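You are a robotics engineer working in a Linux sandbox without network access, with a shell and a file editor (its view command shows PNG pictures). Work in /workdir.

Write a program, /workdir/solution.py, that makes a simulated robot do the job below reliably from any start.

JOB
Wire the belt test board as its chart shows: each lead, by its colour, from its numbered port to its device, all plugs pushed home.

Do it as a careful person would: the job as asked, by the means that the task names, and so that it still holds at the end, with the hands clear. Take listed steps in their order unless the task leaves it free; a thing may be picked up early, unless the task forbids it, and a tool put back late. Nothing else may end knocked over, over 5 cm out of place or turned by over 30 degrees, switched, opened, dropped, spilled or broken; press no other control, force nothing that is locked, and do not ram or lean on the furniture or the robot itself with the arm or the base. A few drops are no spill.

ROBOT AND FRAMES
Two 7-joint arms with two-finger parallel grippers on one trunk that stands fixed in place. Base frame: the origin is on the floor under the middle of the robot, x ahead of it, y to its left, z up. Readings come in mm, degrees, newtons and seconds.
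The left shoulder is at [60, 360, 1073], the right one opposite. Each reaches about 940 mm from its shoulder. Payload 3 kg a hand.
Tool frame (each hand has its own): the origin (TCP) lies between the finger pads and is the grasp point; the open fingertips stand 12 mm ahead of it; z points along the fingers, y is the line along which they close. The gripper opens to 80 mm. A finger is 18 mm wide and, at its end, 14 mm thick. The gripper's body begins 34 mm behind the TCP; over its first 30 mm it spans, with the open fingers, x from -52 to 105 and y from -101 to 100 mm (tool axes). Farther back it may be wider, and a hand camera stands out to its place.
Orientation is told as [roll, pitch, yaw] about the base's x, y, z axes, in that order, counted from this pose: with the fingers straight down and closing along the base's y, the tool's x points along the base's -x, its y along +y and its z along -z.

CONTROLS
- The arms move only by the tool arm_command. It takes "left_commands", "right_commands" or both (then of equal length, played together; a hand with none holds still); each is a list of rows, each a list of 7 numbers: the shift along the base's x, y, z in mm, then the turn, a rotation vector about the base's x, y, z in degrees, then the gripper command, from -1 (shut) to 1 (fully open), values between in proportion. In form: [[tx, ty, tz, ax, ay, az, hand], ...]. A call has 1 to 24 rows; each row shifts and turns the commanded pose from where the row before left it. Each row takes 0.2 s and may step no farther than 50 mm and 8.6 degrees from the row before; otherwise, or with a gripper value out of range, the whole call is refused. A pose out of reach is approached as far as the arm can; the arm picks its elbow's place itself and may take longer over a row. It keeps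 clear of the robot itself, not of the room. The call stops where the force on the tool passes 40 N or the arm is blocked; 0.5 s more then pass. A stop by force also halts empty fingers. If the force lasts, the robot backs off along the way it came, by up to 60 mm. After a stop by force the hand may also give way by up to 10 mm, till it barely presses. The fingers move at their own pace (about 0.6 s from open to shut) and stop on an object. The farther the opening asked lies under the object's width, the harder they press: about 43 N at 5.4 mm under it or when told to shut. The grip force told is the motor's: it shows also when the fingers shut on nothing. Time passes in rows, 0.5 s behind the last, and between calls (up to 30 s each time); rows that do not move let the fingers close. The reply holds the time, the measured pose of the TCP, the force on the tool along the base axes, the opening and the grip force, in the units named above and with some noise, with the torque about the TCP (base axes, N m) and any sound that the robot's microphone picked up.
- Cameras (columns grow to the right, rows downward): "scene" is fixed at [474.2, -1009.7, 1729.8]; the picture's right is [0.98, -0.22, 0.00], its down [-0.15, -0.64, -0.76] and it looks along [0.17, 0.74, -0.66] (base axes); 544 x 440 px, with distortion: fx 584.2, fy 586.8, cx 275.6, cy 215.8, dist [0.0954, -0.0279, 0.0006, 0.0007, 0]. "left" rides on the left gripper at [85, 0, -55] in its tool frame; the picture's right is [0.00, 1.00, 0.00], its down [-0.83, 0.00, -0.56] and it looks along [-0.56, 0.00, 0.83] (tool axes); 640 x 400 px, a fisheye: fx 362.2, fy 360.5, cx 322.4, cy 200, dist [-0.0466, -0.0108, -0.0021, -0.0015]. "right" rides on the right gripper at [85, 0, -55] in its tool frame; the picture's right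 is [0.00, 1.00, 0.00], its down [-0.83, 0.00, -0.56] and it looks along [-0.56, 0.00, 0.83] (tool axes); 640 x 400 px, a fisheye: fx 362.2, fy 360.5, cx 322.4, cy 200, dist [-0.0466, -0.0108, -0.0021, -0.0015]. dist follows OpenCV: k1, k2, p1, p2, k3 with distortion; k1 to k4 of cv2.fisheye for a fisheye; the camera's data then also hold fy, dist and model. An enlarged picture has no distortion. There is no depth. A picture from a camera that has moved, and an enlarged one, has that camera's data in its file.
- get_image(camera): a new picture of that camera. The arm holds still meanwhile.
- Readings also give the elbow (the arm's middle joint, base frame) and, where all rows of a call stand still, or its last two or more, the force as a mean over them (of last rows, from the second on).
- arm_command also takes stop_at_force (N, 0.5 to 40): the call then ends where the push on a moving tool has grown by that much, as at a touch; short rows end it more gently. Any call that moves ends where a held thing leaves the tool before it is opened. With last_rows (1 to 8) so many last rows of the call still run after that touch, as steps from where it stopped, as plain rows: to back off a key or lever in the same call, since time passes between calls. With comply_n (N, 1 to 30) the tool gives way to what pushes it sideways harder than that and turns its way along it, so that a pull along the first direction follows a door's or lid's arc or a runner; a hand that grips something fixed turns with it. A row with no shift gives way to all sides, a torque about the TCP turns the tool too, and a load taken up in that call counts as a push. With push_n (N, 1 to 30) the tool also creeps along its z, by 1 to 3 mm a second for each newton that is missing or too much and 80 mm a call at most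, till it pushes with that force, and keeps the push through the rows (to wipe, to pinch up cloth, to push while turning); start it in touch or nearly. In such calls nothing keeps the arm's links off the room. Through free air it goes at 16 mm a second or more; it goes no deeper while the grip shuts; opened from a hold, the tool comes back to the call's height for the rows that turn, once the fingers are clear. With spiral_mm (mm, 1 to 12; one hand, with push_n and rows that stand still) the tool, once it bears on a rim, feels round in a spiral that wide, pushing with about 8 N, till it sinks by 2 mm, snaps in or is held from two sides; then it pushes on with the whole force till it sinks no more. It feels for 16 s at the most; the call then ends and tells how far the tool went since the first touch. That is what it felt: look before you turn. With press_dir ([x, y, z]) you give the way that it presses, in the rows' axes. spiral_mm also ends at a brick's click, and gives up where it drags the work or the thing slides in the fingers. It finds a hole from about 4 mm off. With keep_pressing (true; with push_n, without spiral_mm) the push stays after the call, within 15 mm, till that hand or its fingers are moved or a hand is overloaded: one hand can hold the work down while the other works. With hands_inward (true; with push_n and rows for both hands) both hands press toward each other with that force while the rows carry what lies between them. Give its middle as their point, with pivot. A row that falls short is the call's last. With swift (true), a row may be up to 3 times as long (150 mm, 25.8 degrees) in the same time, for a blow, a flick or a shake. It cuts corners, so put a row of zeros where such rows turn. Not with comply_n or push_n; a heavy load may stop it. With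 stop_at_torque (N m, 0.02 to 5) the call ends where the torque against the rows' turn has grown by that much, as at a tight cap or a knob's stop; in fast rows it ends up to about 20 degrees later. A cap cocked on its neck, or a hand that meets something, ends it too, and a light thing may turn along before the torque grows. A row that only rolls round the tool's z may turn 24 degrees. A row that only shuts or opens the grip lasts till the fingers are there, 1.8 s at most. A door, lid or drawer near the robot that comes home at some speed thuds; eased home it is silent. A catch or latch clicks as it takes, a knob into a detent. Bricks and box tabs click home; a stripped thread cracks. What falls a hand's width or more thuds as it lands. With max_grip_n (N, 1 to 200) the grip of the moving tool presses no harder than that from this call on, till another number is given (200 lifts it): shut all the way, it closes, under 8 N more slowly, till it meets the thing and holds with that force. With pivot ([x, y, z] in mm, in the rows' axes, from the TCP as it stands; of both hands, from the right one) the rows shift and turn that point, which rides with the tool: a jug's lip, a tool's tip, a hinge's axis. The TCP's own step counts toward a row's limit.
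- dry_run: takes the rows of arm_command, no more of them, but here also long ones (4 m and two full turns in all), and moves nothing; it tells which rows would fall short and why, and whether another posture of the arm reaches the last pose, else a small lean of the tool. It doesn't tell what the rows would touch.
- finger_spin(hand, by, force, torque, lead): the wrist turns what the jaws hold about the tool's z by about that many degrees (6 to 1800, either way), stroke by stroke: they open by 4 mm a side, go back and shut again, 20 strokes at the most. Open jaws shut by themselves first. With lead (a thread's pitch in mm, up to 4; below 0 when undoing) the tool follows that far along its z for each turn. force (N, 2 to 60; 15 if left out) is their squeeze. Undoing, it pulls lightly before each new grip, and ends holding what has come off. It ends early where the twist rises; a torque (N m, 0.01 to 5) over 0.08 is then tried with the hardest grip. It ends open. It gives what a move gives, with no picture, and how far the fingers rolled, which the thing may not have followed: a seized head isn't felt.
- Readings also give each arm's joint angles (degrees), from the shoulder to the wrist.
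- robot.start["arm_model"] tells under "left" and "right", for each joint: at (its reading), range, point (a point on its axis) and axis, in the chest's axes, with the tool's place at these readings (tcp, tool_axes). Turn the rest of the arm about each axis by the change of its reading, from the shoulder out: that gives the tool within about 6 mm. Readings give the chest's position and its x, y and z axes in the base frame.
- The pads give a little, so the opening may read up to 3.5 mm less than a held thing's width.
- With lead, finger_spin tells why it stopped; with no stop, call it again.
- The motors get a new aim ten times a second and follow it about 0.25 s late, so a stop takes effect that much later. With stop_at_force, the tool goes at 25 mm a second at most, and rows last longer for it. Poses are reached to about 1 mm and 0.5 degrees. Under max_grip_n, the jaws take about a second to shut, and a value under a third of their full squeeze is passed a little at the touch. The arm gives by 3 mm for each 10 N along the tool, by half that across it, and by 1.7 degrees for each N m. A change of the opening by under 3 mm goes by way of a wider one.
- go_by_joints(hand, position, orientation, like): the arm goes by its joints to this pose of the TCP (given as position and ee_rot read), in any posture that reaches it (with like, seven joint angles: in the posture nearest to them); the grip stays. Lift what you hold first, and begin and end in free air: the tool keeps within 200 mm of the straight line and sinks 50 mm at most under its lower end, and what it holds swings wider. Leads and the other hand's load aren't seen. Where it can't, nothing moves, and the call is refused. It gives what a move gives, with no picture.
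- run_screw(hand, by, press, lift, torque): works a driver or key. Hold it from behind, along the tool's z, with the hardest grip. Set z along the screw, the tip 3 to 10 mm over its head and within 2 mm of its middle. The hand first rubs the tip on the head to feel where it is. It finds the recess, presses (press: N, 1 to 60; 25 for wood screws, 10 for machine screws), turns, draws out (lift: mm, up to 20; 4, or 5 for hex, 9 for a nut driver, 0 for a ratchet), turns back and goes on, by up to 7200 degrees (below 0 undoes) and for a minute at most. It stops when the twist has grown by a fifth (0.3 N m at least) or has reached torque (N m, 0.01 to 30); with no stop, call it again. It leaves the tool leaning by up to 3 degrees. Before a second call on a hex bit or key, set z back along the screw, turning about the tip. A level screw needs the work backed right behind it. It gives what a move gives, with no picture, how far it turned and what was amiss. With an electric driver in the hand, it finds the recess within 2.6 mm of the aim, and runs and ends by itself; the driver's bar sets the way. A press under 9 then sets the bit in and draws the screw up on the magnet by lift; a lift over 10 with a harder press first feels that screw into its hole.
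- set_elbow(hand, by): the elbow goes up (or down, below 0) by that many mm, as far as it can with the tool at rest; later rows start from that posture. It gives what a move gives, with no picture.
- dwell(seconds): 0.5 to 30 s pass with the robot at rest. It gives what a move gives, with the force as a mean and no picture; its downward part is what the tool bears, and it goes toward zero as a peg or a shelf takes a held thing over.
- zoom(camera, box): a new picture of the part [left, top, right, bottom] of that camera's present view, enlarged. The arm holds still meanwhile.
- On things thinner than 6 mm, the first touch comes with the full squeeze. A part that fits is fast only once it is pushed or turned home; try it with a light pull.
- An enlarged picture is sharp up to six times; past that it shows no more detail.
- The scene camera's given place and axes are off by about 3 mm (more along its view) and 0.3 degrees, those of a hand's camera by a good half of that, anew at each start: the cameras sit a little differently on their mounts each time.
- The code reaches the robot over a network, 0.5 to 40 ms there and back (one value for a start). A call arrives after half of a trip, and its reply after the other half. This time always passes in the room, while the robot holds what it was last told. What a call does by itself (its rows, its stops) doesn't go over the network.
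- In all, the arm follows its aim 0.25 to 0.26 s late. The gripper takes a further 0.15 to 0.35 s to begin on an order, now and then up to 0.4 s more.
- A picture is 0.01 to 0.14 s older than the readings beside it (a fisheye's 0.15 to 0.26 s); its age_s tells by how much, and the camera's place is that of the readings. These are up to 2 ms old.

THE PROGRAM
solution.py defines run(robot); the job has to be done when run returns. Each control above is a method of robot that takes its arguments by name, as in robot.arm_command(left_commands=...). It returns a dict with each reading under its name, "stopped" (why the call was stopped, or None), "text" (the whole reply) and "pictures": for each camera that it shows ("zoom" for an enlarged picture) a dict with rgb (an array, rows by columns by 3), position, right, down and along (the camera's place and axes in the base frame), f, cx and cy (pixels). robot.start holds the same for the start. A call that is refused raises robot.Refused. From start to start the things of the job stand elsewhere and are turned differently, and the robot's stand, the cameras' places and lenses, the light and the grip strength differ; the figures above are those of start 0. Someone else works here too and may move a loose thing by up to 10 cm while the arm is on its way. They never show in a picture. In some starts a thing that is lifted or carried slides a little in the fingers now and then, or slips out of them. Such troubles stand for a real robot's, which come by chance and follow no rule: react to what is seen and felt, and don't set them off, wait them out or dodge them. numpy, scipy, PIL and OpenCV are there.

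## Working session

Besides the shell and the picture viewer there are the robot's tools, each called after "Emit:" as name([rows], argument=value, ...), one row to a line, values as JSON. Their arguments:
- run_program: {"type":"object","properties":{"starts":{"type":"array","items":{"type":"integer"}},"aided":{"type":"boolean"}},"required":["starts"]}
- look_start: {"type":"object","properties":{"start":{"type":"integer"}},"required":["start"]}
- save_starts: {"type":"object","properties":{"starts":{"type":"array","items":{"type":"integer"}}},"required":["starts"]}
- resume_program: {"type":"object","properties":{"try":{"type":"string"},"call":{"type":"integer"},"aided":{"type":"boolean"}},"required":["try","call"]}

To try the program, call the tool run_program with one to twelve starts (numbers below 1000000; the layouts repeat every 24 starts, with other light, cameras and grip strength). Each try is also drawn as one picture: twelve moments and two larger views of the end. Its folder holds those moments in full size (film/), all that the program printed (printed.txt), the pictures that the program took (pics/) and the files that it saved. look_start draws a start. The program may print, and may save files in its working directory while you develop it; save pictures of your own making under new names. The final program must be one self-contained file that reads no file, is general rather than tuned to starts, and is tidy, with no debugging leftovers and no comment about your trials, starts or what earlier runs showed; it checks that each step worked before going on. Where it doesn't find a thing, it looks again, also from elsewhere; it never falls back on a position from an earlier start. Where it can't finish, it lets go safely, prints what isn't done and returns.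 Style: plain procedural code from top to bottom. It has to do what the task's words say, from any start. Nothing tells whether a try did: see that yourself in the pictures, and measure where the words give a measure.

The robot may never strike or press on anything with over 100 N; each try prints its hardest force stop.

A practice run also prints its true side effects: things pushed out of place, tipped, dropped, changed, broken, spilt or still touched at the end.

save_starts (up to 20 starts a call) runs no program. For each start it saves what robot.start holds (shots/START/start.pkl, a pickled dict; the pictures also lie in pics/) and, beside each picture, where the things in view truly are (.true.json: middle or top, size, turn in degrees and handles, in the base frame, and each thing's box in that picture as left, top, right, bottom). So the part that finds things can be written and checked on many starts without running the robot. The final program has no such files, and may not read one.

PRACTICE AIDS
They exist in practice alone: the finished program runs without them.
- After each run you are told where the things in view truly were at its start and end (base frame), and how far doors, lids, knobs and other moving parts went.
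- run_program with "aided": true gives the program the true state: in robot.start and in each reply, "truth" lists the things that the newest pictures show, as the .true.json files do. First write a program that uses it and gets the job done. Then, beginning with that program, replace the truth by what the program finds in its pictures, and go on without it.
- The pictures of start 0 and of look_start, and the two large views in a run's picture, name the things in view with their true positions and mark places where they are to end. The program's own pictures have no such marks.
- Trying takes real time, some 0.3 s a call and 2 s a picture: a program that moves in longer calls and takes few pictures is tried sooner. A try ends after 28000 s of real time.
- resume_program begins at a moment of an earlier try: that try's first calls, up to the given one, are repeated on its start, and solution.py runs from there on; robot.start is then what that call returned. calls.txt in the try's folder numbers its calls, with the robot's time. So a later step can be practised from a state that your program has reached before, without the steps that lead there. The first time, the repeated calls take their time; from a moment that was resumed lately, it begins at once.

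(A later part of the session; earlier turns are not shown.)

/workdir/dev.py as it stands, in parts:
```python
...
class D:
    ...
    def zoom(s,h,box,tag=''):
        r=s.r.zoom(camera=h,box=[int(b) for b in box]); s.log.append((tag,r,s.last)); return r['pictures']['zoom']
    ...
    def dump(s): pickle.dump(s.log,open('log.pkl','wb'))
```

View /workdir/v/b.png

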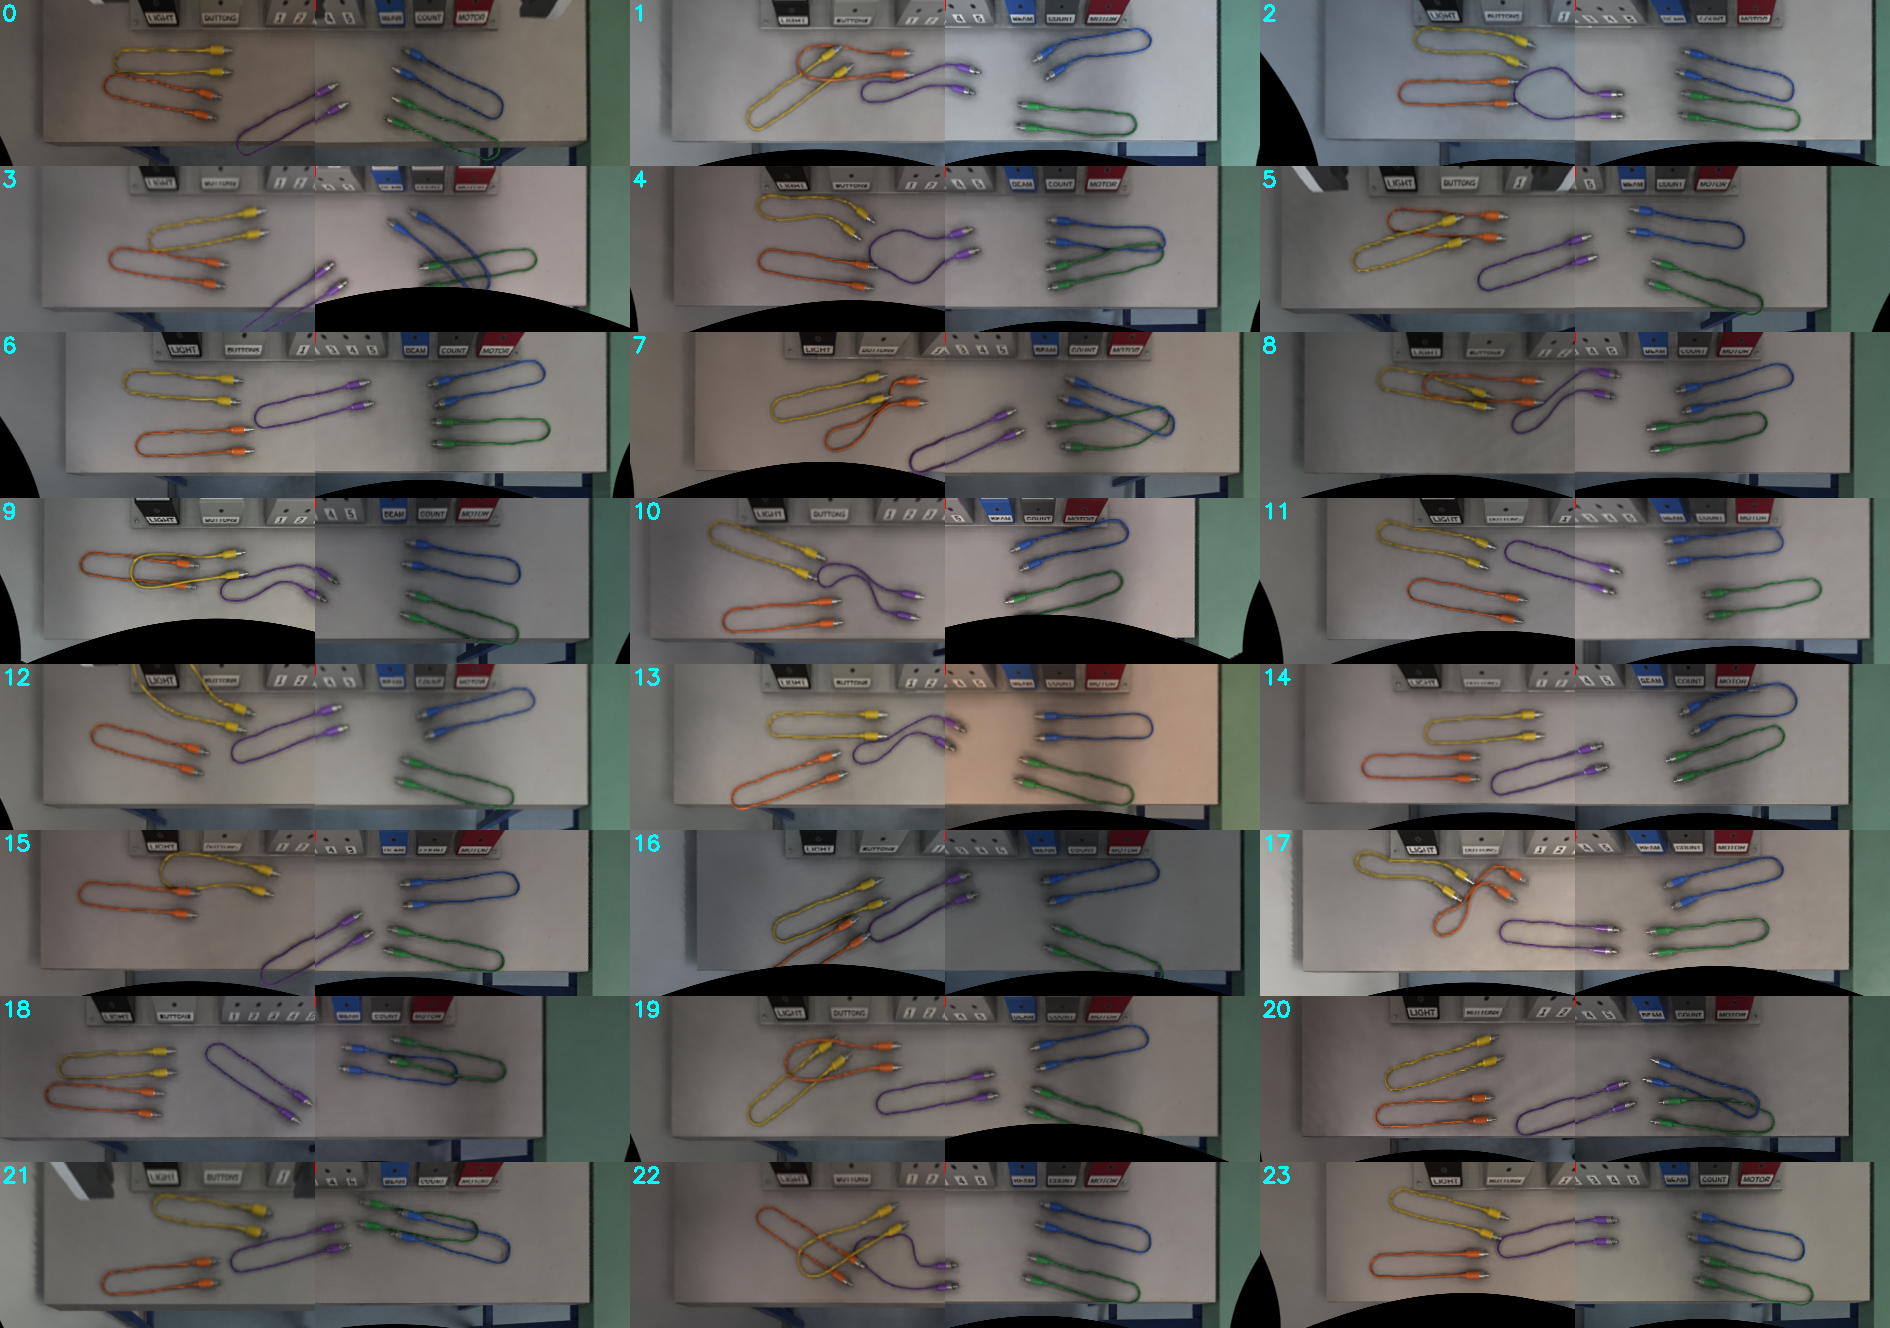

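```bash
cd /workdir; mkdir -p src; cat > src/a_base.py <<'E'
"""Wires the belt test board as its chart shows.

The program finds the board, calibrates the hand cameras on its sockets and reads the chart.
From then on it works in the board frame: origin on the bench under the middle port, x into the
board, y to the left, z up. Lengths are in mm, angles in degrees.
"""
from types import SimpleNamespace as Record

import cv2
import numpy as np
from scipy import ndimage, optimize, sparse
from scipy.sparse.csgraph import dijkstra
from scipy.spatial.transform import Rotation

HANDS = ("left", "right")
SIDE = {"left": 1, "right": -1}
HUES = {"orange": 21, "yellow": 51, "green": 135, "blue": 221, "purple": 266}
COLOURS = tuple(HUES)

# The board.
PORTS = 5
PORT_PITCH = 42.0
SOCKET_Z = 52.0
HOLE_RADIUS = 4.4
LABEL_Z = (12.5, 32.5)

# A plug, by distance from its middle toward its tip.
PLUG_RADIUS = 7.5
PLUG_TIP = 25.5
PIN_LENGTH = 11.0
PLUG_OUTLINE = ((3.7, 7.5), (-21.5, 7.5), (-25.5, 4.9), (-25.6, 4.1), (-35.5, 3.0))
CABLE_RADIUS = 2.2
CABLE_LENGTH = 450.0


class GiveUp(Exception):
    """The job can't go on."""


# ---------------------------------------------------------------- geometry

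def unit(v):
    return v / np.linalg.norm(v, axis=-1, keepdims=True)


def wrap(angle):
    return (angle + 180.0) % 360.0 - 180.0


def heading(yaw):
    """The level unit vector at that angle."""
    a = np.radians(yaw)
    return np.stack([np.cos(a), np.sin(a), np.zeros_like(a)], -1)


def turn_z(yaw):
    return Rotation.from_euler("z", yaw, degrees=True).as_matrix()


def tool_axes(yaw, lean, roll=0.0):
    """The tool's axes as columns. The hand faces along yaw and leans back by lean."""
    turn = Rotation.from_euler("xyz", [roll, -lean, yaw], degrees=True)
    return turn.as_matrix() @ np.diag([-1.0, 1.0, -1.0])


def project(pic, points):
    """Pixels of points in a hand camera's picture."""
    q = (np.asarray(points, float) - pic.position) @ pic.axes.T
    if pic.dist is None:
        scale = 1.0 / np.maximum(q[..., 2], 1e-3)
    else:
        r = np.hypot(q[..., 0], q[..., 1]) + 1e-9
        t = np.arctan2(r, q[..., 2])
        scale = t * np.polyval([*pic.dist[::-1], 1.0], np.minimum(t, 1.1) ** 2) / r
    return q[..., :2] * scale[..., None] * pic.focal + pic.centre


def rays(pic, pixels):
    """Unit lines of sight through pixels."""
    xy = (np.asarray(pixels, float) - pic.centre) / pic.focal
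    r = np.linalg.norm(xy, axis=-1, keepdims=True) + 1e-9
    t = np.arctan(r)
    if pic.dist is not None:
        for _ in range(20):
            t = r / np.polyval([*pic.dist[::-1], 1.0], np.minimum(t, 1.1) ** 2)
    return np.concatenate([xy / r * np.sin(t), np.cos(t)], -1) @ pic.axes


def sample(image, pixels):
    """The image's values at a 2D array of pixels; zero outside it."""
    uv = np.clip(pixels, -9999, 9999).astype(np.float32)
    return cv2.remap(image, uv[..., 0], uv[..., 1], cv2.INTER_LINEAR)


def face_points(ys, zs):
    """A grid of points on the board's front plane, a row for each z."""
    y, z = np.meshgrid(ys, zs)
    return np.stack([np.zeros_like(y), y, z], -1)


def likeness(a, b):
    """The correlation of two arrays."""
    a, b = a - a.mean(), b - b.mean()
    return float((a * b).sum() / (np.linalg.norm(a) * np.linalg.norm(b) + 1e-9))


# ---------------------------------------------------------------- arms and cameras

def new_job(robot):
    """All that the program knows. Until the board is found, its frame is the base frame."""
    job = Record(robot=robot, reading=robot.start, origin=np.zeros(3), board_yaw=0.0,
                 yaw={}, grip={}, mount={})
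    for hand in HANDS:
        job.yaw[hand] = robot.start[hand + "_ee_rot"][2]
        job.grip[hand] = 1.0
        job.mount[hand] = np.zeros(6)
    return job


def to_board(job, point):
    return (np.asarray(point, float) - job.origin) @ turn_z(job.board_yaw)


def pose(job, hand):
    """The hand's place and its (yaw, lean, roll); the yaw is counted on past half a turn."""
    roll, pitch, yaw = job.reading[hand + "_ee_rot"]
    job.yaw[hand] += wrap(yaw - job.board_yaw - job.yaw[hand])
    return to_board(job, job.reading[hand + "_position"]), np.array([job.yaw[hand], -pitch, roll])


def force(job, hand):
    return np.array(job.reading[hand + "_force"]) @ turn_z(job.board_yaw)


def gap(job, hand):
    return job.reading[hand + "_finger_gap"]


def play(job, hand, steps, **options):
    """Plays steps (shift and turn, board axes). Returns whether they ran to their end."""
    to_base = turn_z(job.board_yaw)
    rows = [[*map(float, to_base @ s[:3]), *map(float, to_base @ s[3:]), job.grip[hand]]
            for s in np.asarray(steps, float)]
    for first in range(0, len(rows), 24):
        job.reading = job.robot.arm_command(**{hand + "_commands": rows[first:first + 24]}, **options)
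        pose(job, hand)
        if job.reading["stopped"]:
            return False
    return True


def steps_through(job, hand, waypoints, step):
    """Steps from the hand's pose through waypoints (place, yaw, lean)."""
    place, angles = pose(job, hand)
    steps = []
    for target, yaw, lean in waypoints:
        shift, turn = target - place, np.array([yaw, lean, 0.0]) - angles
        count = int(max(1, np.ceil(np.linalg.norm(shift) / step),
                        np.ceil(np.abs(turn).sum() / min(8.0, 3.0 + step / 7))))
        for i in range(count):
            change = tool_axes(*(angles + turn * (i + 1) / count)) @ tool_axes(*(angles + turn * i / count)).T
            steps.append([*(shift / count), *Rotation.from_matrix(change).as_rotvec(degrees=True)])
        place, angles = place + shift, angles + turn
    return steps


def move(job, hand, waypoints, step=45.0, rest=0, **options):
    """Goes through waypoints, then stands still for rest rows. Returns whether it got there."""
    return play(job, hand, steps_through(job, hand, waypoints, step) + [np.zeros(6)] * rest, **options)


def trim(job, hand, place, yaw, lean, within=0.35):
    """Takes out what a move has left of its error."""
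    for _ in range(4):
        now, angles = pose(job, hand)
        if np.linalg.norm(place - now) < within and np.abs(angles - [yaw, lean, 0]).max() < 0.35:
            break
        if not move(job, hand, [(place, yaw, lean)], step=10.0):
            return False
    return True


def set_gap(job, hand, width):
    job.grip[hand] = float(np.clip(width / 40.0 - 1.0, -1.0, 1.0))
    play(job, hand, [np.zeros(6)])


def placed(job, shot, mount):
    """A picture from the robot with its camera in the board frame, corrected by mount."""
    axes = np.array([shot["right"], shot["down"], shot["along"]], float) @ turn_z(job.board_yaw)
    return Record(rgb=shot["rgb"], grey=shot.get("grey"), position=to_board(job, shot["position"]) + mount[:3] @ axes,
                  axes=Rotation.from_rotvec(mount[3:], degrees=True).as_matrix() @ axes,
                  focal=np.array([shot["f"], shot.get("fy", shot["f"])]),
                  centre=np.array([shot["cx"], shot["cy"]]),
                  dist=shot["dist"] if shot.get("model") == "fisheye" else None)


def shoot(job, hand, box=None):
    """A new picture as the robot gives it, enlarged if a box is named."""
    if box is None:
        shot = job.robot.get_image(camera=hand)["pictures"][hand]
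    else:
        shot = job.robot.zoom(camera=hand, box=[int(b) for b in box])["pictures"]["zoom"]
    return dict(shot, hand=hand, grey=shot["rgb"].astype(np.float32).mean(-1))


def look(job, hand, box=None):
    return placed(job, shoot(job, hand, box), job.mount[hand])


E
cat > src/b_board.py <<'E'
# ---------------------------------------------------------------- finding the board

def dark_spots(grey):
    """Middles of small, round, solid dark spots."""
    smooth = cv2.GaussianBlur(grey, (0, 0), 0.8)
    around = cv2.morphologyEx(smooth, cv2.MORPH_CLOSE, np.ones((21, 21), np.uint8))
    count, labels, stats, middles = cv2.connectedComponentsWithStats((smooth < 0.62 * around).astype(np.uint8))
    width, height, area = stats[:, 2], stats[:, 3], stats[:, 4]
    good = (area >= 8) & (area < 420) & (area > 0.6 * width * height)
    good &= np.maximum(width, height) < 2.5 * np.minimum(width, height)
    return middles[good]


def find_ports(pic):
    """The middle port's place and the board's yaw, from the row of holes over number labels."""
    spots = dark_spots(pic.grey)
    lines = rays(pic, spots)
    level = lines / np.maximum(-lines[:, 2:], 1e-3)
    offsets = (PORTS // 2 - np.arange(PORTS)) * PORT_PITCH
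    grid = face_points(np.arange(-100.0, 101), np.arange(-42.0, 14))
    aside = np.abs(grid[..., 1, None] - offsets).min(-1)
    height = grid[..., 2] + SOCKET_Z
    pattern = 0.5 * ((aside < 10) & (height > LABEL_Z[0]) & (height < LABEL_Z[1]))
    pattern -= np.hypot(aside, grid[..., 2]) < HOLE_RADIUS
    best, best_score = None, 0.45
    for first in level:
        for last in level:
            span = first - last
            if span[1] <= 1.5 * abs(span[0]):
                continue
            drop = np.ptp(offsets) / np.linalg.norm(span)
            if not 40 < drop < 450:
                continue
            middle = pic.position + drop * (first + last) / 2
            holes = project(pic, middle + offsets[:, None] * unit(span))
            if np.linalg.norm(holes[:, None] - spots, axis=-1).min(1).max() > 2.0:
                continue
            yaw = np.degrees(np.arctan2(-span[0], span[1]))
            score = likeness(pattern, sample(pic.grey, project(pic, middle + grid @ turn_z(yaw).T)))
            if score > best_score:
                best, best_score = (middle, yaw), score
    return best


def locate_board(job):
    """Looks for the junction box from one place after another and takes up the board frame."""
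    for hand, place, lean in (("left", (600, 30, 950), 25), ("right", (600, -30, 950), 25),
                              ("left", (600, 160, 980), 25), ("right", (600, -160, 980), 25),
                              ("left", (520, 60, 1020), 20), ("right", (520, -60, 1020), 20)):
        move(job, hand, [(np.array(place, float), 0.0, lean)], rest=2)
        found = find_ports(look(job, hand))
        if found:
            job.origin, job.board_yaw = found[0] - [0, 0, SOCKET_Z], found[1]
            return hand
        park(job, hand)
    raise GiveUp("the junction box wasn't found")


def park(job, hand):
    """Takes the hand up and out of the other one's way."""
    rest = to_board(job, [480.0, 380.0 * SIDE[hand], 1000.0])
    place, (yaw, lean, _) = pose(job, hand)
    if np.linalg.norm(place - rest) > 30:
        above = np.array([place[0], place[1], max(place[2], rest[2] - 110)])
        move(job, hand, [(above, yaw, lean), (rest, 0.0, 0.0)])


E
cat > build.sh <<'E'
#!/bin/bash
cd /workdir; cat src/*.py > sol.py
E
chmod +x build.sh; ./build.sh
cat > solution.py <<'E'
import sys,time,pickle; sys.path.insert(0,'/workdir')
from sol import *
def run(robot):
    t0=time.time()
    job=new_job(robot)
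    park(job,'right')
    h=locate_board(job); print(h,job.origin,job.board_yaw,t0%10000)
    out={'origin':job.origin,'yaw':job.board_yaw,'shots':[],'chart':[],'top':[]}
    for h in HANDS:
        s=SIDE[h]
        for x,y,z,yaw,lean in ((-95,50,160,0,32),(-95,280,160,0,32),(-85,200,110,-35,10),(-85,130,110,35,10),(-150,130,130,0,55)):
            move(job,h,[(np.array([x,s*y,z],float),s*yaw,lean)],rest=2)
            out['shots'].append(shoot(job,h))
        move(job,h,[(np.array([-160,s*30,290.]),0,45)],rest=2)
        out['chart'].append(shoot(job,h,[150,30,490,370]))
        for y in (110,340):
            move(job,h,[(np.array([-170,s*y,260.]),0,0)],rest=2)
            out['top'].append(shoot(job,h))
        park(job,h)
    print(time.time()-t0)
    pickle.dump(out,open('out.pkl','wb'))
E
```

```text
(no output)
```

Emit:
run_program(starts=[0,1,7,12,13,18], aided=true)

```text
start 0: the program ran to its end; ended at 47 s after 37 calls; force stops 0; side effects: none; picture: runs/011_start0/film.png
truly, at the start (base frame, mm): yellow lead middle [710.0, 349.0, 743.0]; yellow plug middle [683.0, 208.0, 747.0], turned -1.0 degrees; yellow plug middle [731.0, 207.0, 747.0], turned 178.0 degrees; green lead middle [543.0, -318.0, 741.0]; green plug middle [573.0, -178.0, 747.0], turned -23.0 degrees; green plug middle [617.0, -196.0, 747.0], turned -23.0 degrees; orange lead middle [641.0, 374.0, 743.0]; orange plug middle [586.0, 242.0, 747.0], turned -12.0 degrees; orange plug middle [632.0, 231.0, 747.0], turned 167.0 degrees; blue lead middle [641.0, -333.0, 743.0]; blue plug middle [683.0, -196.0, 747.0], turned 153.0 degrees; blue plug middle [725.0, -217.0, 747.0], turned 152.0 degrees; purple lead middle [561.0, 84.0, 743.0]; purple plug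 middle [605.0, -53.0, 747.0], turned -152.0 degrees; purple plug middle [647.0, -30.0, 747.0], turned -152.0 degrees
truly, at the end (base frame, mm): yellow lead middle [710.0, 349.0, 743.0]; yellow plug middle [683.0, 208.0, 747.0], turned -1.0 degrees; yellow plug middle [731.0, 207.0, 747.0], turned 178.0 degrees; green lead middle [543.0, -318.0, 741.0]; green plug middle [573.0, -178.0, 747.0], turned -23.0 degrees; green plug middle [617.0, -196.0, 747.0], turned -23.0 degrees; orange lead middle [641.0, 374.0, 743.0]; orange plug middle [586.0, 242.0, 747.0], turned -12.0 degrees; orange plug middle [632.0, 231.0, 747.0], turned 167.0 degrees; blue lead middle [641.0, -333.0, 743.0]; blue plug middle [683.0, -196.0, 747.0], turned 153.0 degrees; blue plug middle [725.0, -217.0, 747.0], turned 152.0 degrees; purple lead middle [561.0, 84.0, 743.0]; purple plug middle [605.0, -53.0, 747.0], turned -152.0 degrees; purple plug middle [647.0, -30.0, 747.0], turned -152.0 degrees
left [7.85701345e+02 3.57421660e-01 7.37903353e+02] 0.18522831759319786 657.255651473999
99.43444228172302

start 1: the program ran to its end; ended at 49 s after 37 calls; force stops 0; side effects: none; picture: runs/011_start1/film.png
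truly, at the start (base frame, mm): yellow lead middle [626.0, 355.0, 743.0]; yellow plug middle [687.0, 225.0, 747.0], turned 35.0 degrees; yellow plug middle [726.0, 252.0, 747.0], turned -146.0 degrees; green lead middle [571.0, -326.0, 743.0]; green plug middle [559.0, -183.0, 747.0], turned 19.0 degrees; green plug middle [607.0, -187.0, 747.0], turned -4.0 degrees; orange lead middle [704.0, 236.0, 745.0]; orange plug middle [678.0, 97.0, 747.0], turned 0.0 degrees; orange plug middle [726.0, 96.0, 747.0], turned 180.0 degrees; blue lead middle [746.0, -360.0, 743.0]; blue plug middle [679.0, -243.0, 747.0], turned -146.0 degrees; blue plug middle [719.0, -217.0, 747.0], turned -149.0 degrees; purple lead middle [656.0, 87.0, 743.0]; purple plug middle [641.0, -44.0, 747.0], turned -14.0 degrees; purple plug middle [687.0, -56.0, 747.0], turned 165.0 degrees
truly, at the end (base frame, mm): yellow lead middle [626.0, 355.0, 743.0]; yellow plug middle [687.0, 225.0, 747.0], turned 35.0 degrees; yellow plug middle [726.0, 252.0, 747.0], turned -146.0 degrees; green lead middle [571.0, -326.0, 743.0]; green plug middle [559.0, -183.0, 747.0], turned 19.0 degrees; green plug middle [607.0, -187.0, 747.0], turned -4.0 degrees; orange lead middle [704.0, 236.0, 745.0]; orange plug middle [678.0, 97.0, 747.0], turned 0.0 degrees; orange plug middle [726.0, 96.0, 747.0], turned 180.0 degrees; blue lead middle [746.0, -360.0, 743.0]; blue plug middle [679.0, -243.0, 747.0], turned -146.0 degrees; blue plug middle [719.0, -217.0, 747.0], turned -149.0 degrees; purple lead middle [656.0, 87.0, 743.0]; purple plug middle [641.0, -44.0, 747.0], turned -14.0 degrees; purple plug middle [687.0, -56.0, 747.0], turned 165.0 degrees
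left [782.76552354   0.79554845 739.31233704] -0.18513361152124044 657.261964559555
97.44178128242493

start 7: the program ran to its end; ended at 45 s after 37 calls; force stops 0; side effects: none; picture: runs/011_start7/film.png
truly, at the start (base frame, mm): yellow lead middle [684.0, 291.0, 743.0]; yellow plug middle [692.0, 148.0, 748.0], turned 53.0 degrees; yellow plug middle [738.0, 158.0, 747.0], turned -168.0 degrees; green lead middle [631.0, -405.0, 743.0]; green plug middle [586.0, -282.0, 747.0], turned -3.0 degrees; green plug middle [635.0, -251.0, 747.0], turned 8.0 degrees; orange lead middle [642.0, 183.0, 743.0]; orange plug middle [683.0, 70.0, 747.0], turned 2.0 degrees; orange plug middle [731.0, 72.0, 747.0], turned -178.0 degrees; blue lead middle [663.0, -418.0, 746.0]; blue plug middle [688.0, -278.0, 748.0], turned 166.0 degrees; blue plug middle [731.0, -292.0, 747.0], turned -19.0 degrees; purple lead middle [582.0, -15.0, 743.0]; purple plug middle [614.0, -155.0, 747.0], turned 23.0 degrees; purple plug middle [658.0, -136.0, 747.0], turned -158.0 degrees
truly, at the end (base frame, mm): yellow lead middle [684.0, 291.0, 743.0]; yellow plug middle [692.0, 148.0, 748.0], turned 53.0 degrees; yellow plug middle [738.0, 158.0, 747.0], turned -168.0 degrees; green lead middle [631.0, -405.0, 743.0]; green plug middle [586.0, -282.0, 747.0], turned -3.0 degrees; green plug middle [635.0, -251.0, 747.0], turned 8.0 degrees; orange lead middle [642.0, 183.0, 743.0]; orange plug middle [683.0, 70.0, 747.0], turned 2.0 degrees; orange plug middle [731.0, 72.0, 747.0], turned -178.0 degrees; blue lead middle [663.0, -418.0, 746.0]; blue plug middle [688.0, -278.0, 748.0], turned 166.0 degrees; blue plug middle [731.0, -292.0, 747.0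], turned -19.0 degrees; purple lead middle [582.0, -15.0, 743.0]; purple plug middle [614.0, -155.0, 747.0], turned 23.0 degrees; purple plug middle [658.0, -136.0, 747.0], turned -158.0 degrees
left [784.81095059 -52.60797044 740.9202738 ] -0.7899161330540152 691.606570482254
87.55797457695007

start 12: the program ran to its end; ended at 49 s after 37 calls; force stops 0; side effects: none; picture: runs/011_start12/film.png
truly, at the start (base frame, mm): yellow lead middle [759.0, 291.0, 774.0]; yellow plug middle [698.0, 176.0, 747.0], turned 164.0 degrees; yellow plug middle [736.0, 158.0, 747.0], turned 159.0 degrees; green lead middle [564.0, -344.0, 743.0]; green plug middle [577.0, -201.0, 747.0], turned 122.0 degrees; green plug middle [623.0, -214.0, 747.0], turned -14.0 degrees; orange lead middle [665.0, 402.0, 743.0]; orange plug middle [603.0, 273.0, 747.0], turned -15.0 degrees; orange plug middle [649.0, 260.0, 747.0], turned 163.0 degrees; blue lead middle [748.0, -394.0, 743.0]; blue plug middle [686.0, -267.0, 747.0], turned -160.0 degrees; blue plug middle [731.0, -250.0, 747.0], turned -161.0 degrees; purple lead middle [673.0, 90.0, 743.0]; purple plug middle [694.0, -51.0, 747.0], turned 17.0 degrees; purple plug middle [740.0, -37.0, 747.0], turned -164.0 degrees
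truly, at the end (base frame, mm): yellow lead middle [759.0, 291.0, 774.0]; yellow plug middle [698.0, 176.0, 747.0], turned 164.0 degrees; yellow plug middle [736.0, 158.0, 747.0], turned 159.0 degrees; green lead middle [564.0, -344.0, 743.0]; green plug middle [577.0, -201.0, 747.0], turned 122.0 degrees; green plug middle [623.0, -214.0, 747.0], turned -14.0 degrees; orange lead middle [665.0, 402.0, 743.0]; orange plug middle [603.0, 273.0, 747.0], turned -15.0 degrees; orange plug middle [649.0, 260.0, 747.0], turned 163.0 degrees; blue lead middle [748.0, -394.0, 743.0]; blue plug middle [686.0, -267.0, 747.0], turned -160.0 degrees; blue plug middle [731.0, -250.0, 747.0], turned -161.0 degrees; purple lead middle [673.0, 90.0, 743.0]; purple plug middle [694.0, -51.0, 747.0], turned 17.0 degrees; purple plug middle [740.0, -37.0, 747.0], turned -164.0 degrees
left [786.48799773   1.27130918 738.51570653] -0.05230953492189016 692.8907239437103
90.81231331825256

start 13: the program ran to its end; ended at 48 s after 37 calls; force stops 0; side effects: none; picture: runs/011_start13/film.png
truly, at the start (base frame, mm): yellow lead middle [708.0, 298.0, 743.0]; yellow plug middle [682.0, 157.0, 747.0], turned -1.0 degrees; yellow plug middle [729.0, 156.0, 747.0], turned 179.0 degrees; green lead middle [567.0, -320.0, 743.0]; green plug middle [578.0, -177.0, 747.0], turned -12.0 degrees; green plug middle [624.0, -188.0, 747.0], turned -13.0 degrees; orange lead middle [570.0, 384.0, 743.0]; orange plug middle [592.0, 243.0, 747.0], turned 20.0 degrees; orange plug middle [637.0, 258.0, 747.0], turned -162.0 degrees; blue lead middle [704.0, -365.0, 743.0]; blue plug middle [677.0, -225.0, 747.0], turned -179.0 degrees; blue plug middle [725.0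, -223.0, 747.0], turned -180.0 degrees; purple lead middle [675.0, 114.0, 743.0]; purple plug middle [662.0, 0.0, 747.0], turned -29.0 degrees; purple plug middle [704.0, -23.0, 747.0], turned 150.0 degrees
truly, at the end (base frame, mm): yellow lead middle [708.0, 298.0, 743.0]; yellow plug middle [682.0, 157.0, 747.0], turned -1.0 degrees; yellow plug middle [729.0, 156.0, 747.0], turned 179.0 degrees; green lead middle [567.0, -320.0, 743.0]; green plug middle [578.0, -177.0, 747.0], turned -12.0 degrees; green plug middle [624.0, -188.0, 747.0], turned -13.0 degrees; orange lead middle [570.0, 384.0, 743.0]; orange plug middle [592.0, 243.0, 747.0], turned 20.0 degrees; orange plug middle [637.0, 258.0, 747.0], turned -162.0 degrees; blue lead middle [704.0, -365.0, 743.0]; blue plug middle [677.0, -225.0, 747.0], turned -179.0 degrees; blue plug middle [725.0, -223.0, 747.0], turned -180.0 degrees; purple lead middle [675.0, 114.0, 743.0]; purple plug middle [662.0, 0.0, 747.0], turned -29.0 degrees; purple plug middle [704.0, -23.0, 747.0], turned 150.0 degrees
left [786.02012267  -2.69881431 738.10698129] -0.332905476647253 657.2501676082611
99.22885346412659

start 18: the program ran to its end; ended at 49 s after 37 calls; force stops 0; side effects: none; picture: runs/011_start18/film.png
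truly, at the start (base frame, mm): yellow lead middle [692.0, 475.0, 743.0]; yellow plug middle [674.0, 333.0, 747.0], turned 3.0 degrees; yellow plug middle [721.0, 335.0, 747.0], turned -178.0 degrees; green lead middle [692.0, -325.0, 744.0]; green plug middle [696.0, -182.0, 747.0], turned 169.0 degrees; green plug middle [743.0, -191.0, 747.0], turned 169.0 degrees; orange lead middle [620.0, 504.0, 743.0]; orange plug middle [582.0, 366.0, 747.0], turned -5.0 degrees; orange plug middle [629.0, 361.0, 747.0], turned 174.0 degrees; blue lead middle [684.0, -221.0, 743.0]; blue plug middle [679.0, -78.0, 747.0], turned 172.0 degrees; blue plug middle [727.0, -84.0, 747.0], turned 171.0 degrees; purple lead middle [676.0, 155.0, 743.0]; purple plug middle [575.0, 53.0, 747.0], turned -35.0 degrees; purple plug middle [614.0, 25.0, 747.0], turned 144.0 degrees
truly, at the end (base frame, mm): yellow lead middle [692.0, 475.0, 743.0]; yellow plug middle [674.0, 333.0, 747.0], turned 3.0 degrees; yellow plug middle [721.0, 335.0, 747.0], turned -178.0 degrees; green lead middle [692.0, -325.0, 744.0]; green plug middle [696.0, -182.0, 747.0], turned 169.0 degrees; green plug middle [743.0, -191.0, 747.0], turned 169.0 degrees; orange lead middle [620.0, 504.0, 743.0]; orange plug middle [582.0, 366.0, 747.0], turned -5.0 degrees; orange plug middle [629.0, 361.0, 747.0], turned 174.0 degrees; blue lead middle [684.0, -221.0, 743.0]; blue plug middle [679.0, -78.0, 747.0], turned 172.0 degrees; blue plug middle [727.0, -84.0, 747.0], turned 171.0 degrees; purple lead middle [676.0, 155.0, 743.0]; purple plug middle [575.0, 53.0, 747.0], turned -35.0 degrees; purple plug middle [614.0, 25.0, 747.0], turned 144.0 degrees
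left [784.85186703  99.63855455 737.21413597] 0.06760777418986581 657.2359738349915
99.57861328125
```

```bash
cd /workdir; ls runs
```

```text
003_start0
004_start0
005_start0
006_start0
007_start0
008_start0
009_start23
010_start0
011_start0
011_start1
011_start12
011_start13
011_start18
011_start7
```

```bash
cd /workdir && ls -la && ls src runs && cat build.sh && cat src/a_base.py
```

```text
total 92
drwxr-xr-x  9 agent agent  4096 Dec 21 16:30 .
drwxr-xr-x 22 root  root   4096 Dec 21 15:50 ..
drwxr-xr-x  2 agent agent  4096 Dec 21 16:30 __pycache__
-rwxr-xr-x  1 agent agent    47 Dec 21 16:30 build.sh
-rw-r--r--  1 agent agent  4008 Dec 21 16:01 dev.py
-rw-r--r--  1 agent agent   568 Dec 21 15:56 lay.py
-rw-r--r--  1 agent agent   983 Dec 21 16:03 m1.py
-rw-r--r--  1 agent agent   693 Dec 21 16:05 m2.py
-rw-r--r--  1 agent agent   699 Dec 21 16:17 m3.py
-rw-r--r--  1 agent agent   906 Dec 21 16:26 m4.py
-rw-r--r--  1 agent agent  1071 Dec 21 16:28 m5.py
-rw-r--r--  1 agent agent   296 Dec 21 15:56 mont.py
drwxr-xr-x  2 agent agent  4096 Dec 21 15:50 pics
drwxr-xr-x 16 agent agent  4096 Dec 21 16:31 runs
-rw-r--r--  1 agent agent   720 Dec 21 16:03 sheet.py
drwxr-xr-x 26 agent agent  4096 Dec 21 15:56 shots
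-rw-r--r--  1 agent agent 10687 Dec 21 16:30 sol.py
-rw-r--r--  1 agent agent   935 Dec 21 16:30 solution.py
drwxr-xr-x  2 agent agent  4096 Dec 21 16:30 src
drwxr-xr-x  3 agent agent  4096 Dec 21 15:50 start0
drwxr-xr-x  2 agent agent  4096 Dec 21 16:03 v
runs:
003_start0
004_start0
005_start0
006_start0
007_start0
008_start0
009_start23
010_start0
011_start0
011_start1
011_start12
011_start13
011_start18
011_start7

src:
a_base.py
b_board.py
#!/bin/bash
cd /workdir; cat src/*.py > sol.py
"""Wires the belt test board as its chart shows.

The program finds the board, calibrates the hand cameras on its sockets and reads the chart.
From then on it works in the board frame: origin on the bench under the middle port, x into the
board, y to the left, z up. Lengths are in mm, angles in degrees.
"""
from types import SimpleNamespace as Record

import cv2
import numpy as np
from scipy import ndimage, optimize, sparse
from scipy.sparse.csgraph import dijkstra
from scipy.spatial.transform import Rotation

HANDS = ("left", "right")
SIDE = {"left": 1, "right": -1}
HUES = {"orange": 21, "yellow": 51, "green": 135, "blue": 221, "purple": 266}
COLOURS = tuple(HUES)

# The board.
PORTS = 5
PORT_PITCH = 42.0
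SOCKET_Z = 52.0
HOLE_RADIUS = 4.4
LABEL_Z = (12.5, 32.5)

# A plug, by distance from its middle toward its tip.
PLUG_RADIUS = 7.5
PLUG_TIP = 25.5
PIN_LENGTH = 11.0
PLUG_OUTLINE = ((3.7, 7.5), (-21.5, 7.5), (-25.5, 4.9), (-25.6, 4.1), (-35.5, 3.0))
CABLE_RADIUS = 2.2
CABLE_LENGTH = 450.0


class GiveUp(Exception):
    """The job can't go on."""


# ---------------------------------------------------------------- geometry

def unit(v):
    return v / np.linalg.norm(v, axis=-1, keepdims=True)


def wrap(angle):
    return (angle + 180.0) % 360.0 - 180.0


def heading(yaw):
    """The level unit vector at that angle."""
    a = np.radians(yaw)
    return np.stack([np.cos(a), np.sin(a), np.zeros_like(a)], -1)


def turn_z(yaw):
    return Rotation.from_euler("z", yaw, degrees=True).as_matrix()


def tool_axes(yaw, lean, roll=0.0):
    """The tool's axes as columns. The hand faces along yaw and leans back by lean."""
    turn = Rotation.from_euler("xyz", [roll, -lean, yaw], degrees=True)
    return turn.as_matrix() @ np.diag([-1.0, 1.0, -1.0])


def project(pic, points):
    """Pixels of points in a hand camera's picture."""
    q = (np.asarray(points, float) - pic.position) @ pic.axes.T
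    if pic.dist is None:
        scale = 1.0 / np.maximum(q[..., 2], 1e-3)
    else:
        r = np.hypot(q[..., 0], q[..., 1]) + 1e-9
        t = np.arctan2(r, q[..., 2])
        scale = t * np.polyval([*pic.dist[::-1], 1.0], np.minimum(t, 1.1) ** 2) / r
    return q[..., :2] * scale[..., None] * pic.focal + pic.centre


def rays(pic, pixels):
    """Unit lines of sight through pixels."""
    xy = (np.asarray(pixels, float) - pic.centre) / pic.focal
    r = np.linalg.norm(xy, axis=-1, keepdims=True) + 1e-9
    t = np.arctan(r)
    if pic.dist is not None:
        for _ in range(20):
            t = r / np.polyval([*pic.dist[::-1], 1.0], np.minimum(t, 1.1) ** 2)
    return np.concatenate([xy / r * np.sin(t), np.cos(t)], -1) @ pic.axes


def sample(image, pixels):
    """The image's values at a 2D array of pixels; zero outside it."""
    uv = np.clip(pixels, -9999, 9999).astype(np.float32)
    return cv2.remap(image, uv[..., 0], uv[..., 1], cv2.INTER_LINEAR)


def face_points(ys, zs):
    """A grid of points on the board's front plane, a row for each z."""
    y, z = np.meshgrid(ys, zs)
    return np.stack([np.zeros_like(y), y, z], -1)


def likeness(a, b):
    """The correlation of two arrays."""
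    a, b = a - a.mean(), b - b.mean()
    return float((a * b).sum() / (np.linalg.norm(a) * np.linalg.norm(b) + 1e-9))


# ---------------------------------------------------------------- arms and cameras

def new_job(robot):
    """All that the program knows. Until the board is found, its frame is the base frame."""
    job = Record(robot=robot, reading=robot.start, origin=np.zeros(3), board_yaw=0.0,
                 yaw={}, grip={}, mount={})
    for hand in HANDS:
        job.yaw[hand] = robot.start[hand + "_ee_rot"][2]
        job.grip[hand] = 1.0
        job.mount[hand] = np.zeros(6)
    return job


def to_board(job, point):
    return (np.asarray(point, float) - job.origin) @ turn_z(job.board_yaw)


def pose(job, hand):
    """The hand's place and its (yaw, lean, roll); the yaw is counted on past half a turn."""
    roll, pitch, yaw = job.reading[hand + "_ee_rot"]
    job.yaw[hand] += wrap(yaw - job.board_yaw - job.yaw[hand])
    return to_board(job, job.reading[hand + "_position"]), np.array([job.yaw[hand], -pitch, roll])


def force(job, hand):
    return np.array(job.reading[hand + "_force"]) @ turn_z(job.board_yaw)


def gap(job, hand):
    return job.reading[hand + "_finger_gap"]


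def play(job, hand, steps, **options):
    """Plays steps (shift and turn, board axes). Returns whether they ran to their end."""
    to_base = turn_z(job.board_yaw)
    rows = [[*map(float, to_base @ s[:3]), *map(float, to_base @ s[3:]), job.grip[hand]]
            for s in np.asarray(steps, float)]
    for first in range(0, len(rows), 24):
        job.reading = job.robot.arm_command(**{hand + "_commands": rows[first:first + 24]}, **options)
        pose(job, hand)
        if job.reading["stopped"]:
            return False
    return True


def steps_through(job, hand, waypoints, step):
    """Steps from the hand's pose through waypoints (place, yaw, lean)."""
    place, angles = pose(job, hand)
    steps = []
    for target, yaw, lean in waypoints:
        shift, turn = target - place, np.array([yaw, lean, 0.0]) - angles
        count = int(max(1, np.ceil(np.linalg.norm(shift) / step),
                        np.ceil(np.abs(turn).sum() / min(8.0, 3.0 + step / 7))))
        for i in range(count):
            change = tool_axes(*(angles + turn * (i + 1) / count)) @ tool_axes(*(angles + turn * i / count)).T
            steps.append([*(shift / count), *Rotation.from_matrix(change).as_rotvec(degrees=True)])
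        place, angles = place + shift, angles + turn
    return steps


def move(job, hand, waypoints, step=45.0, rest=0, **options):
    """Goes through waypoints, then stands still for rest rows. Returns whether it got there."""
    return play(job, hand, steps_through(job, hand, waypoints, step) + [np.zeros(6)] * rest, **options)


def trim(job, hand, place, yaw, lean, within=0.35):
    """Takes out what a move has left of its error."""
    for _ in range(4):
        now, angles = pose(job, hand)
        if np.linalg.norm(place - now) < within and np.abs(angles - [yaw, lean, 0]).max() < 0.35:
            break
        if not move(job, hand, [(place, yaw, lean)], step=10.0):
            return False
    return True


def set_gap(job, hand, width):
    job.grip[hand] = float(np.clip(width / 40.0 - 1.0, -1.0, 1.0))
    play(job, hand, [np.zeros(6)])


def placed(job, shot, mount):
    """A picture from the robot with its camera in the board frame, corrected by mount."""
    axes = np.array([shot["right"], shot["down"], shot["along"]], float) @ turn_z(job.board_yaw)
    return Record(rgb=shot["rgb"], grey=shot.get("grey"), position=to_board(job, shot["position"]) + mount[:3] @ axes,
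                  axes=Rotation.from_rotvec(mount[3:], degrees=True).as_matrix() @ axes,
                  focal=np.array([shot["f"], shot.get("fy", shot["f"])]),
                  centre=np.array([shot["cx"], shot["cy"]]),
                  dist=shot["dist"] if shot.get("model") == "fisheye" else None)


def shoot(job, hand, box=None):
    """A new picture as the robot gives it, enlarged if a box is named."""
    if box is None:
        shot = job.robot.get_image(camera=hand)["pictures"][hand]
    else:
        shot = job.robot.zoom(camera=hand, box=[int(b) for b in box])["pictures"]["zoom"]
    return dict(shot, hand=hand, grey=shot["rgb"].astype(np.float32).mean(-1))


def look(job, hand, box=None):
    return placed(job, shoot(job, hand, box), job.mount[hand])
```

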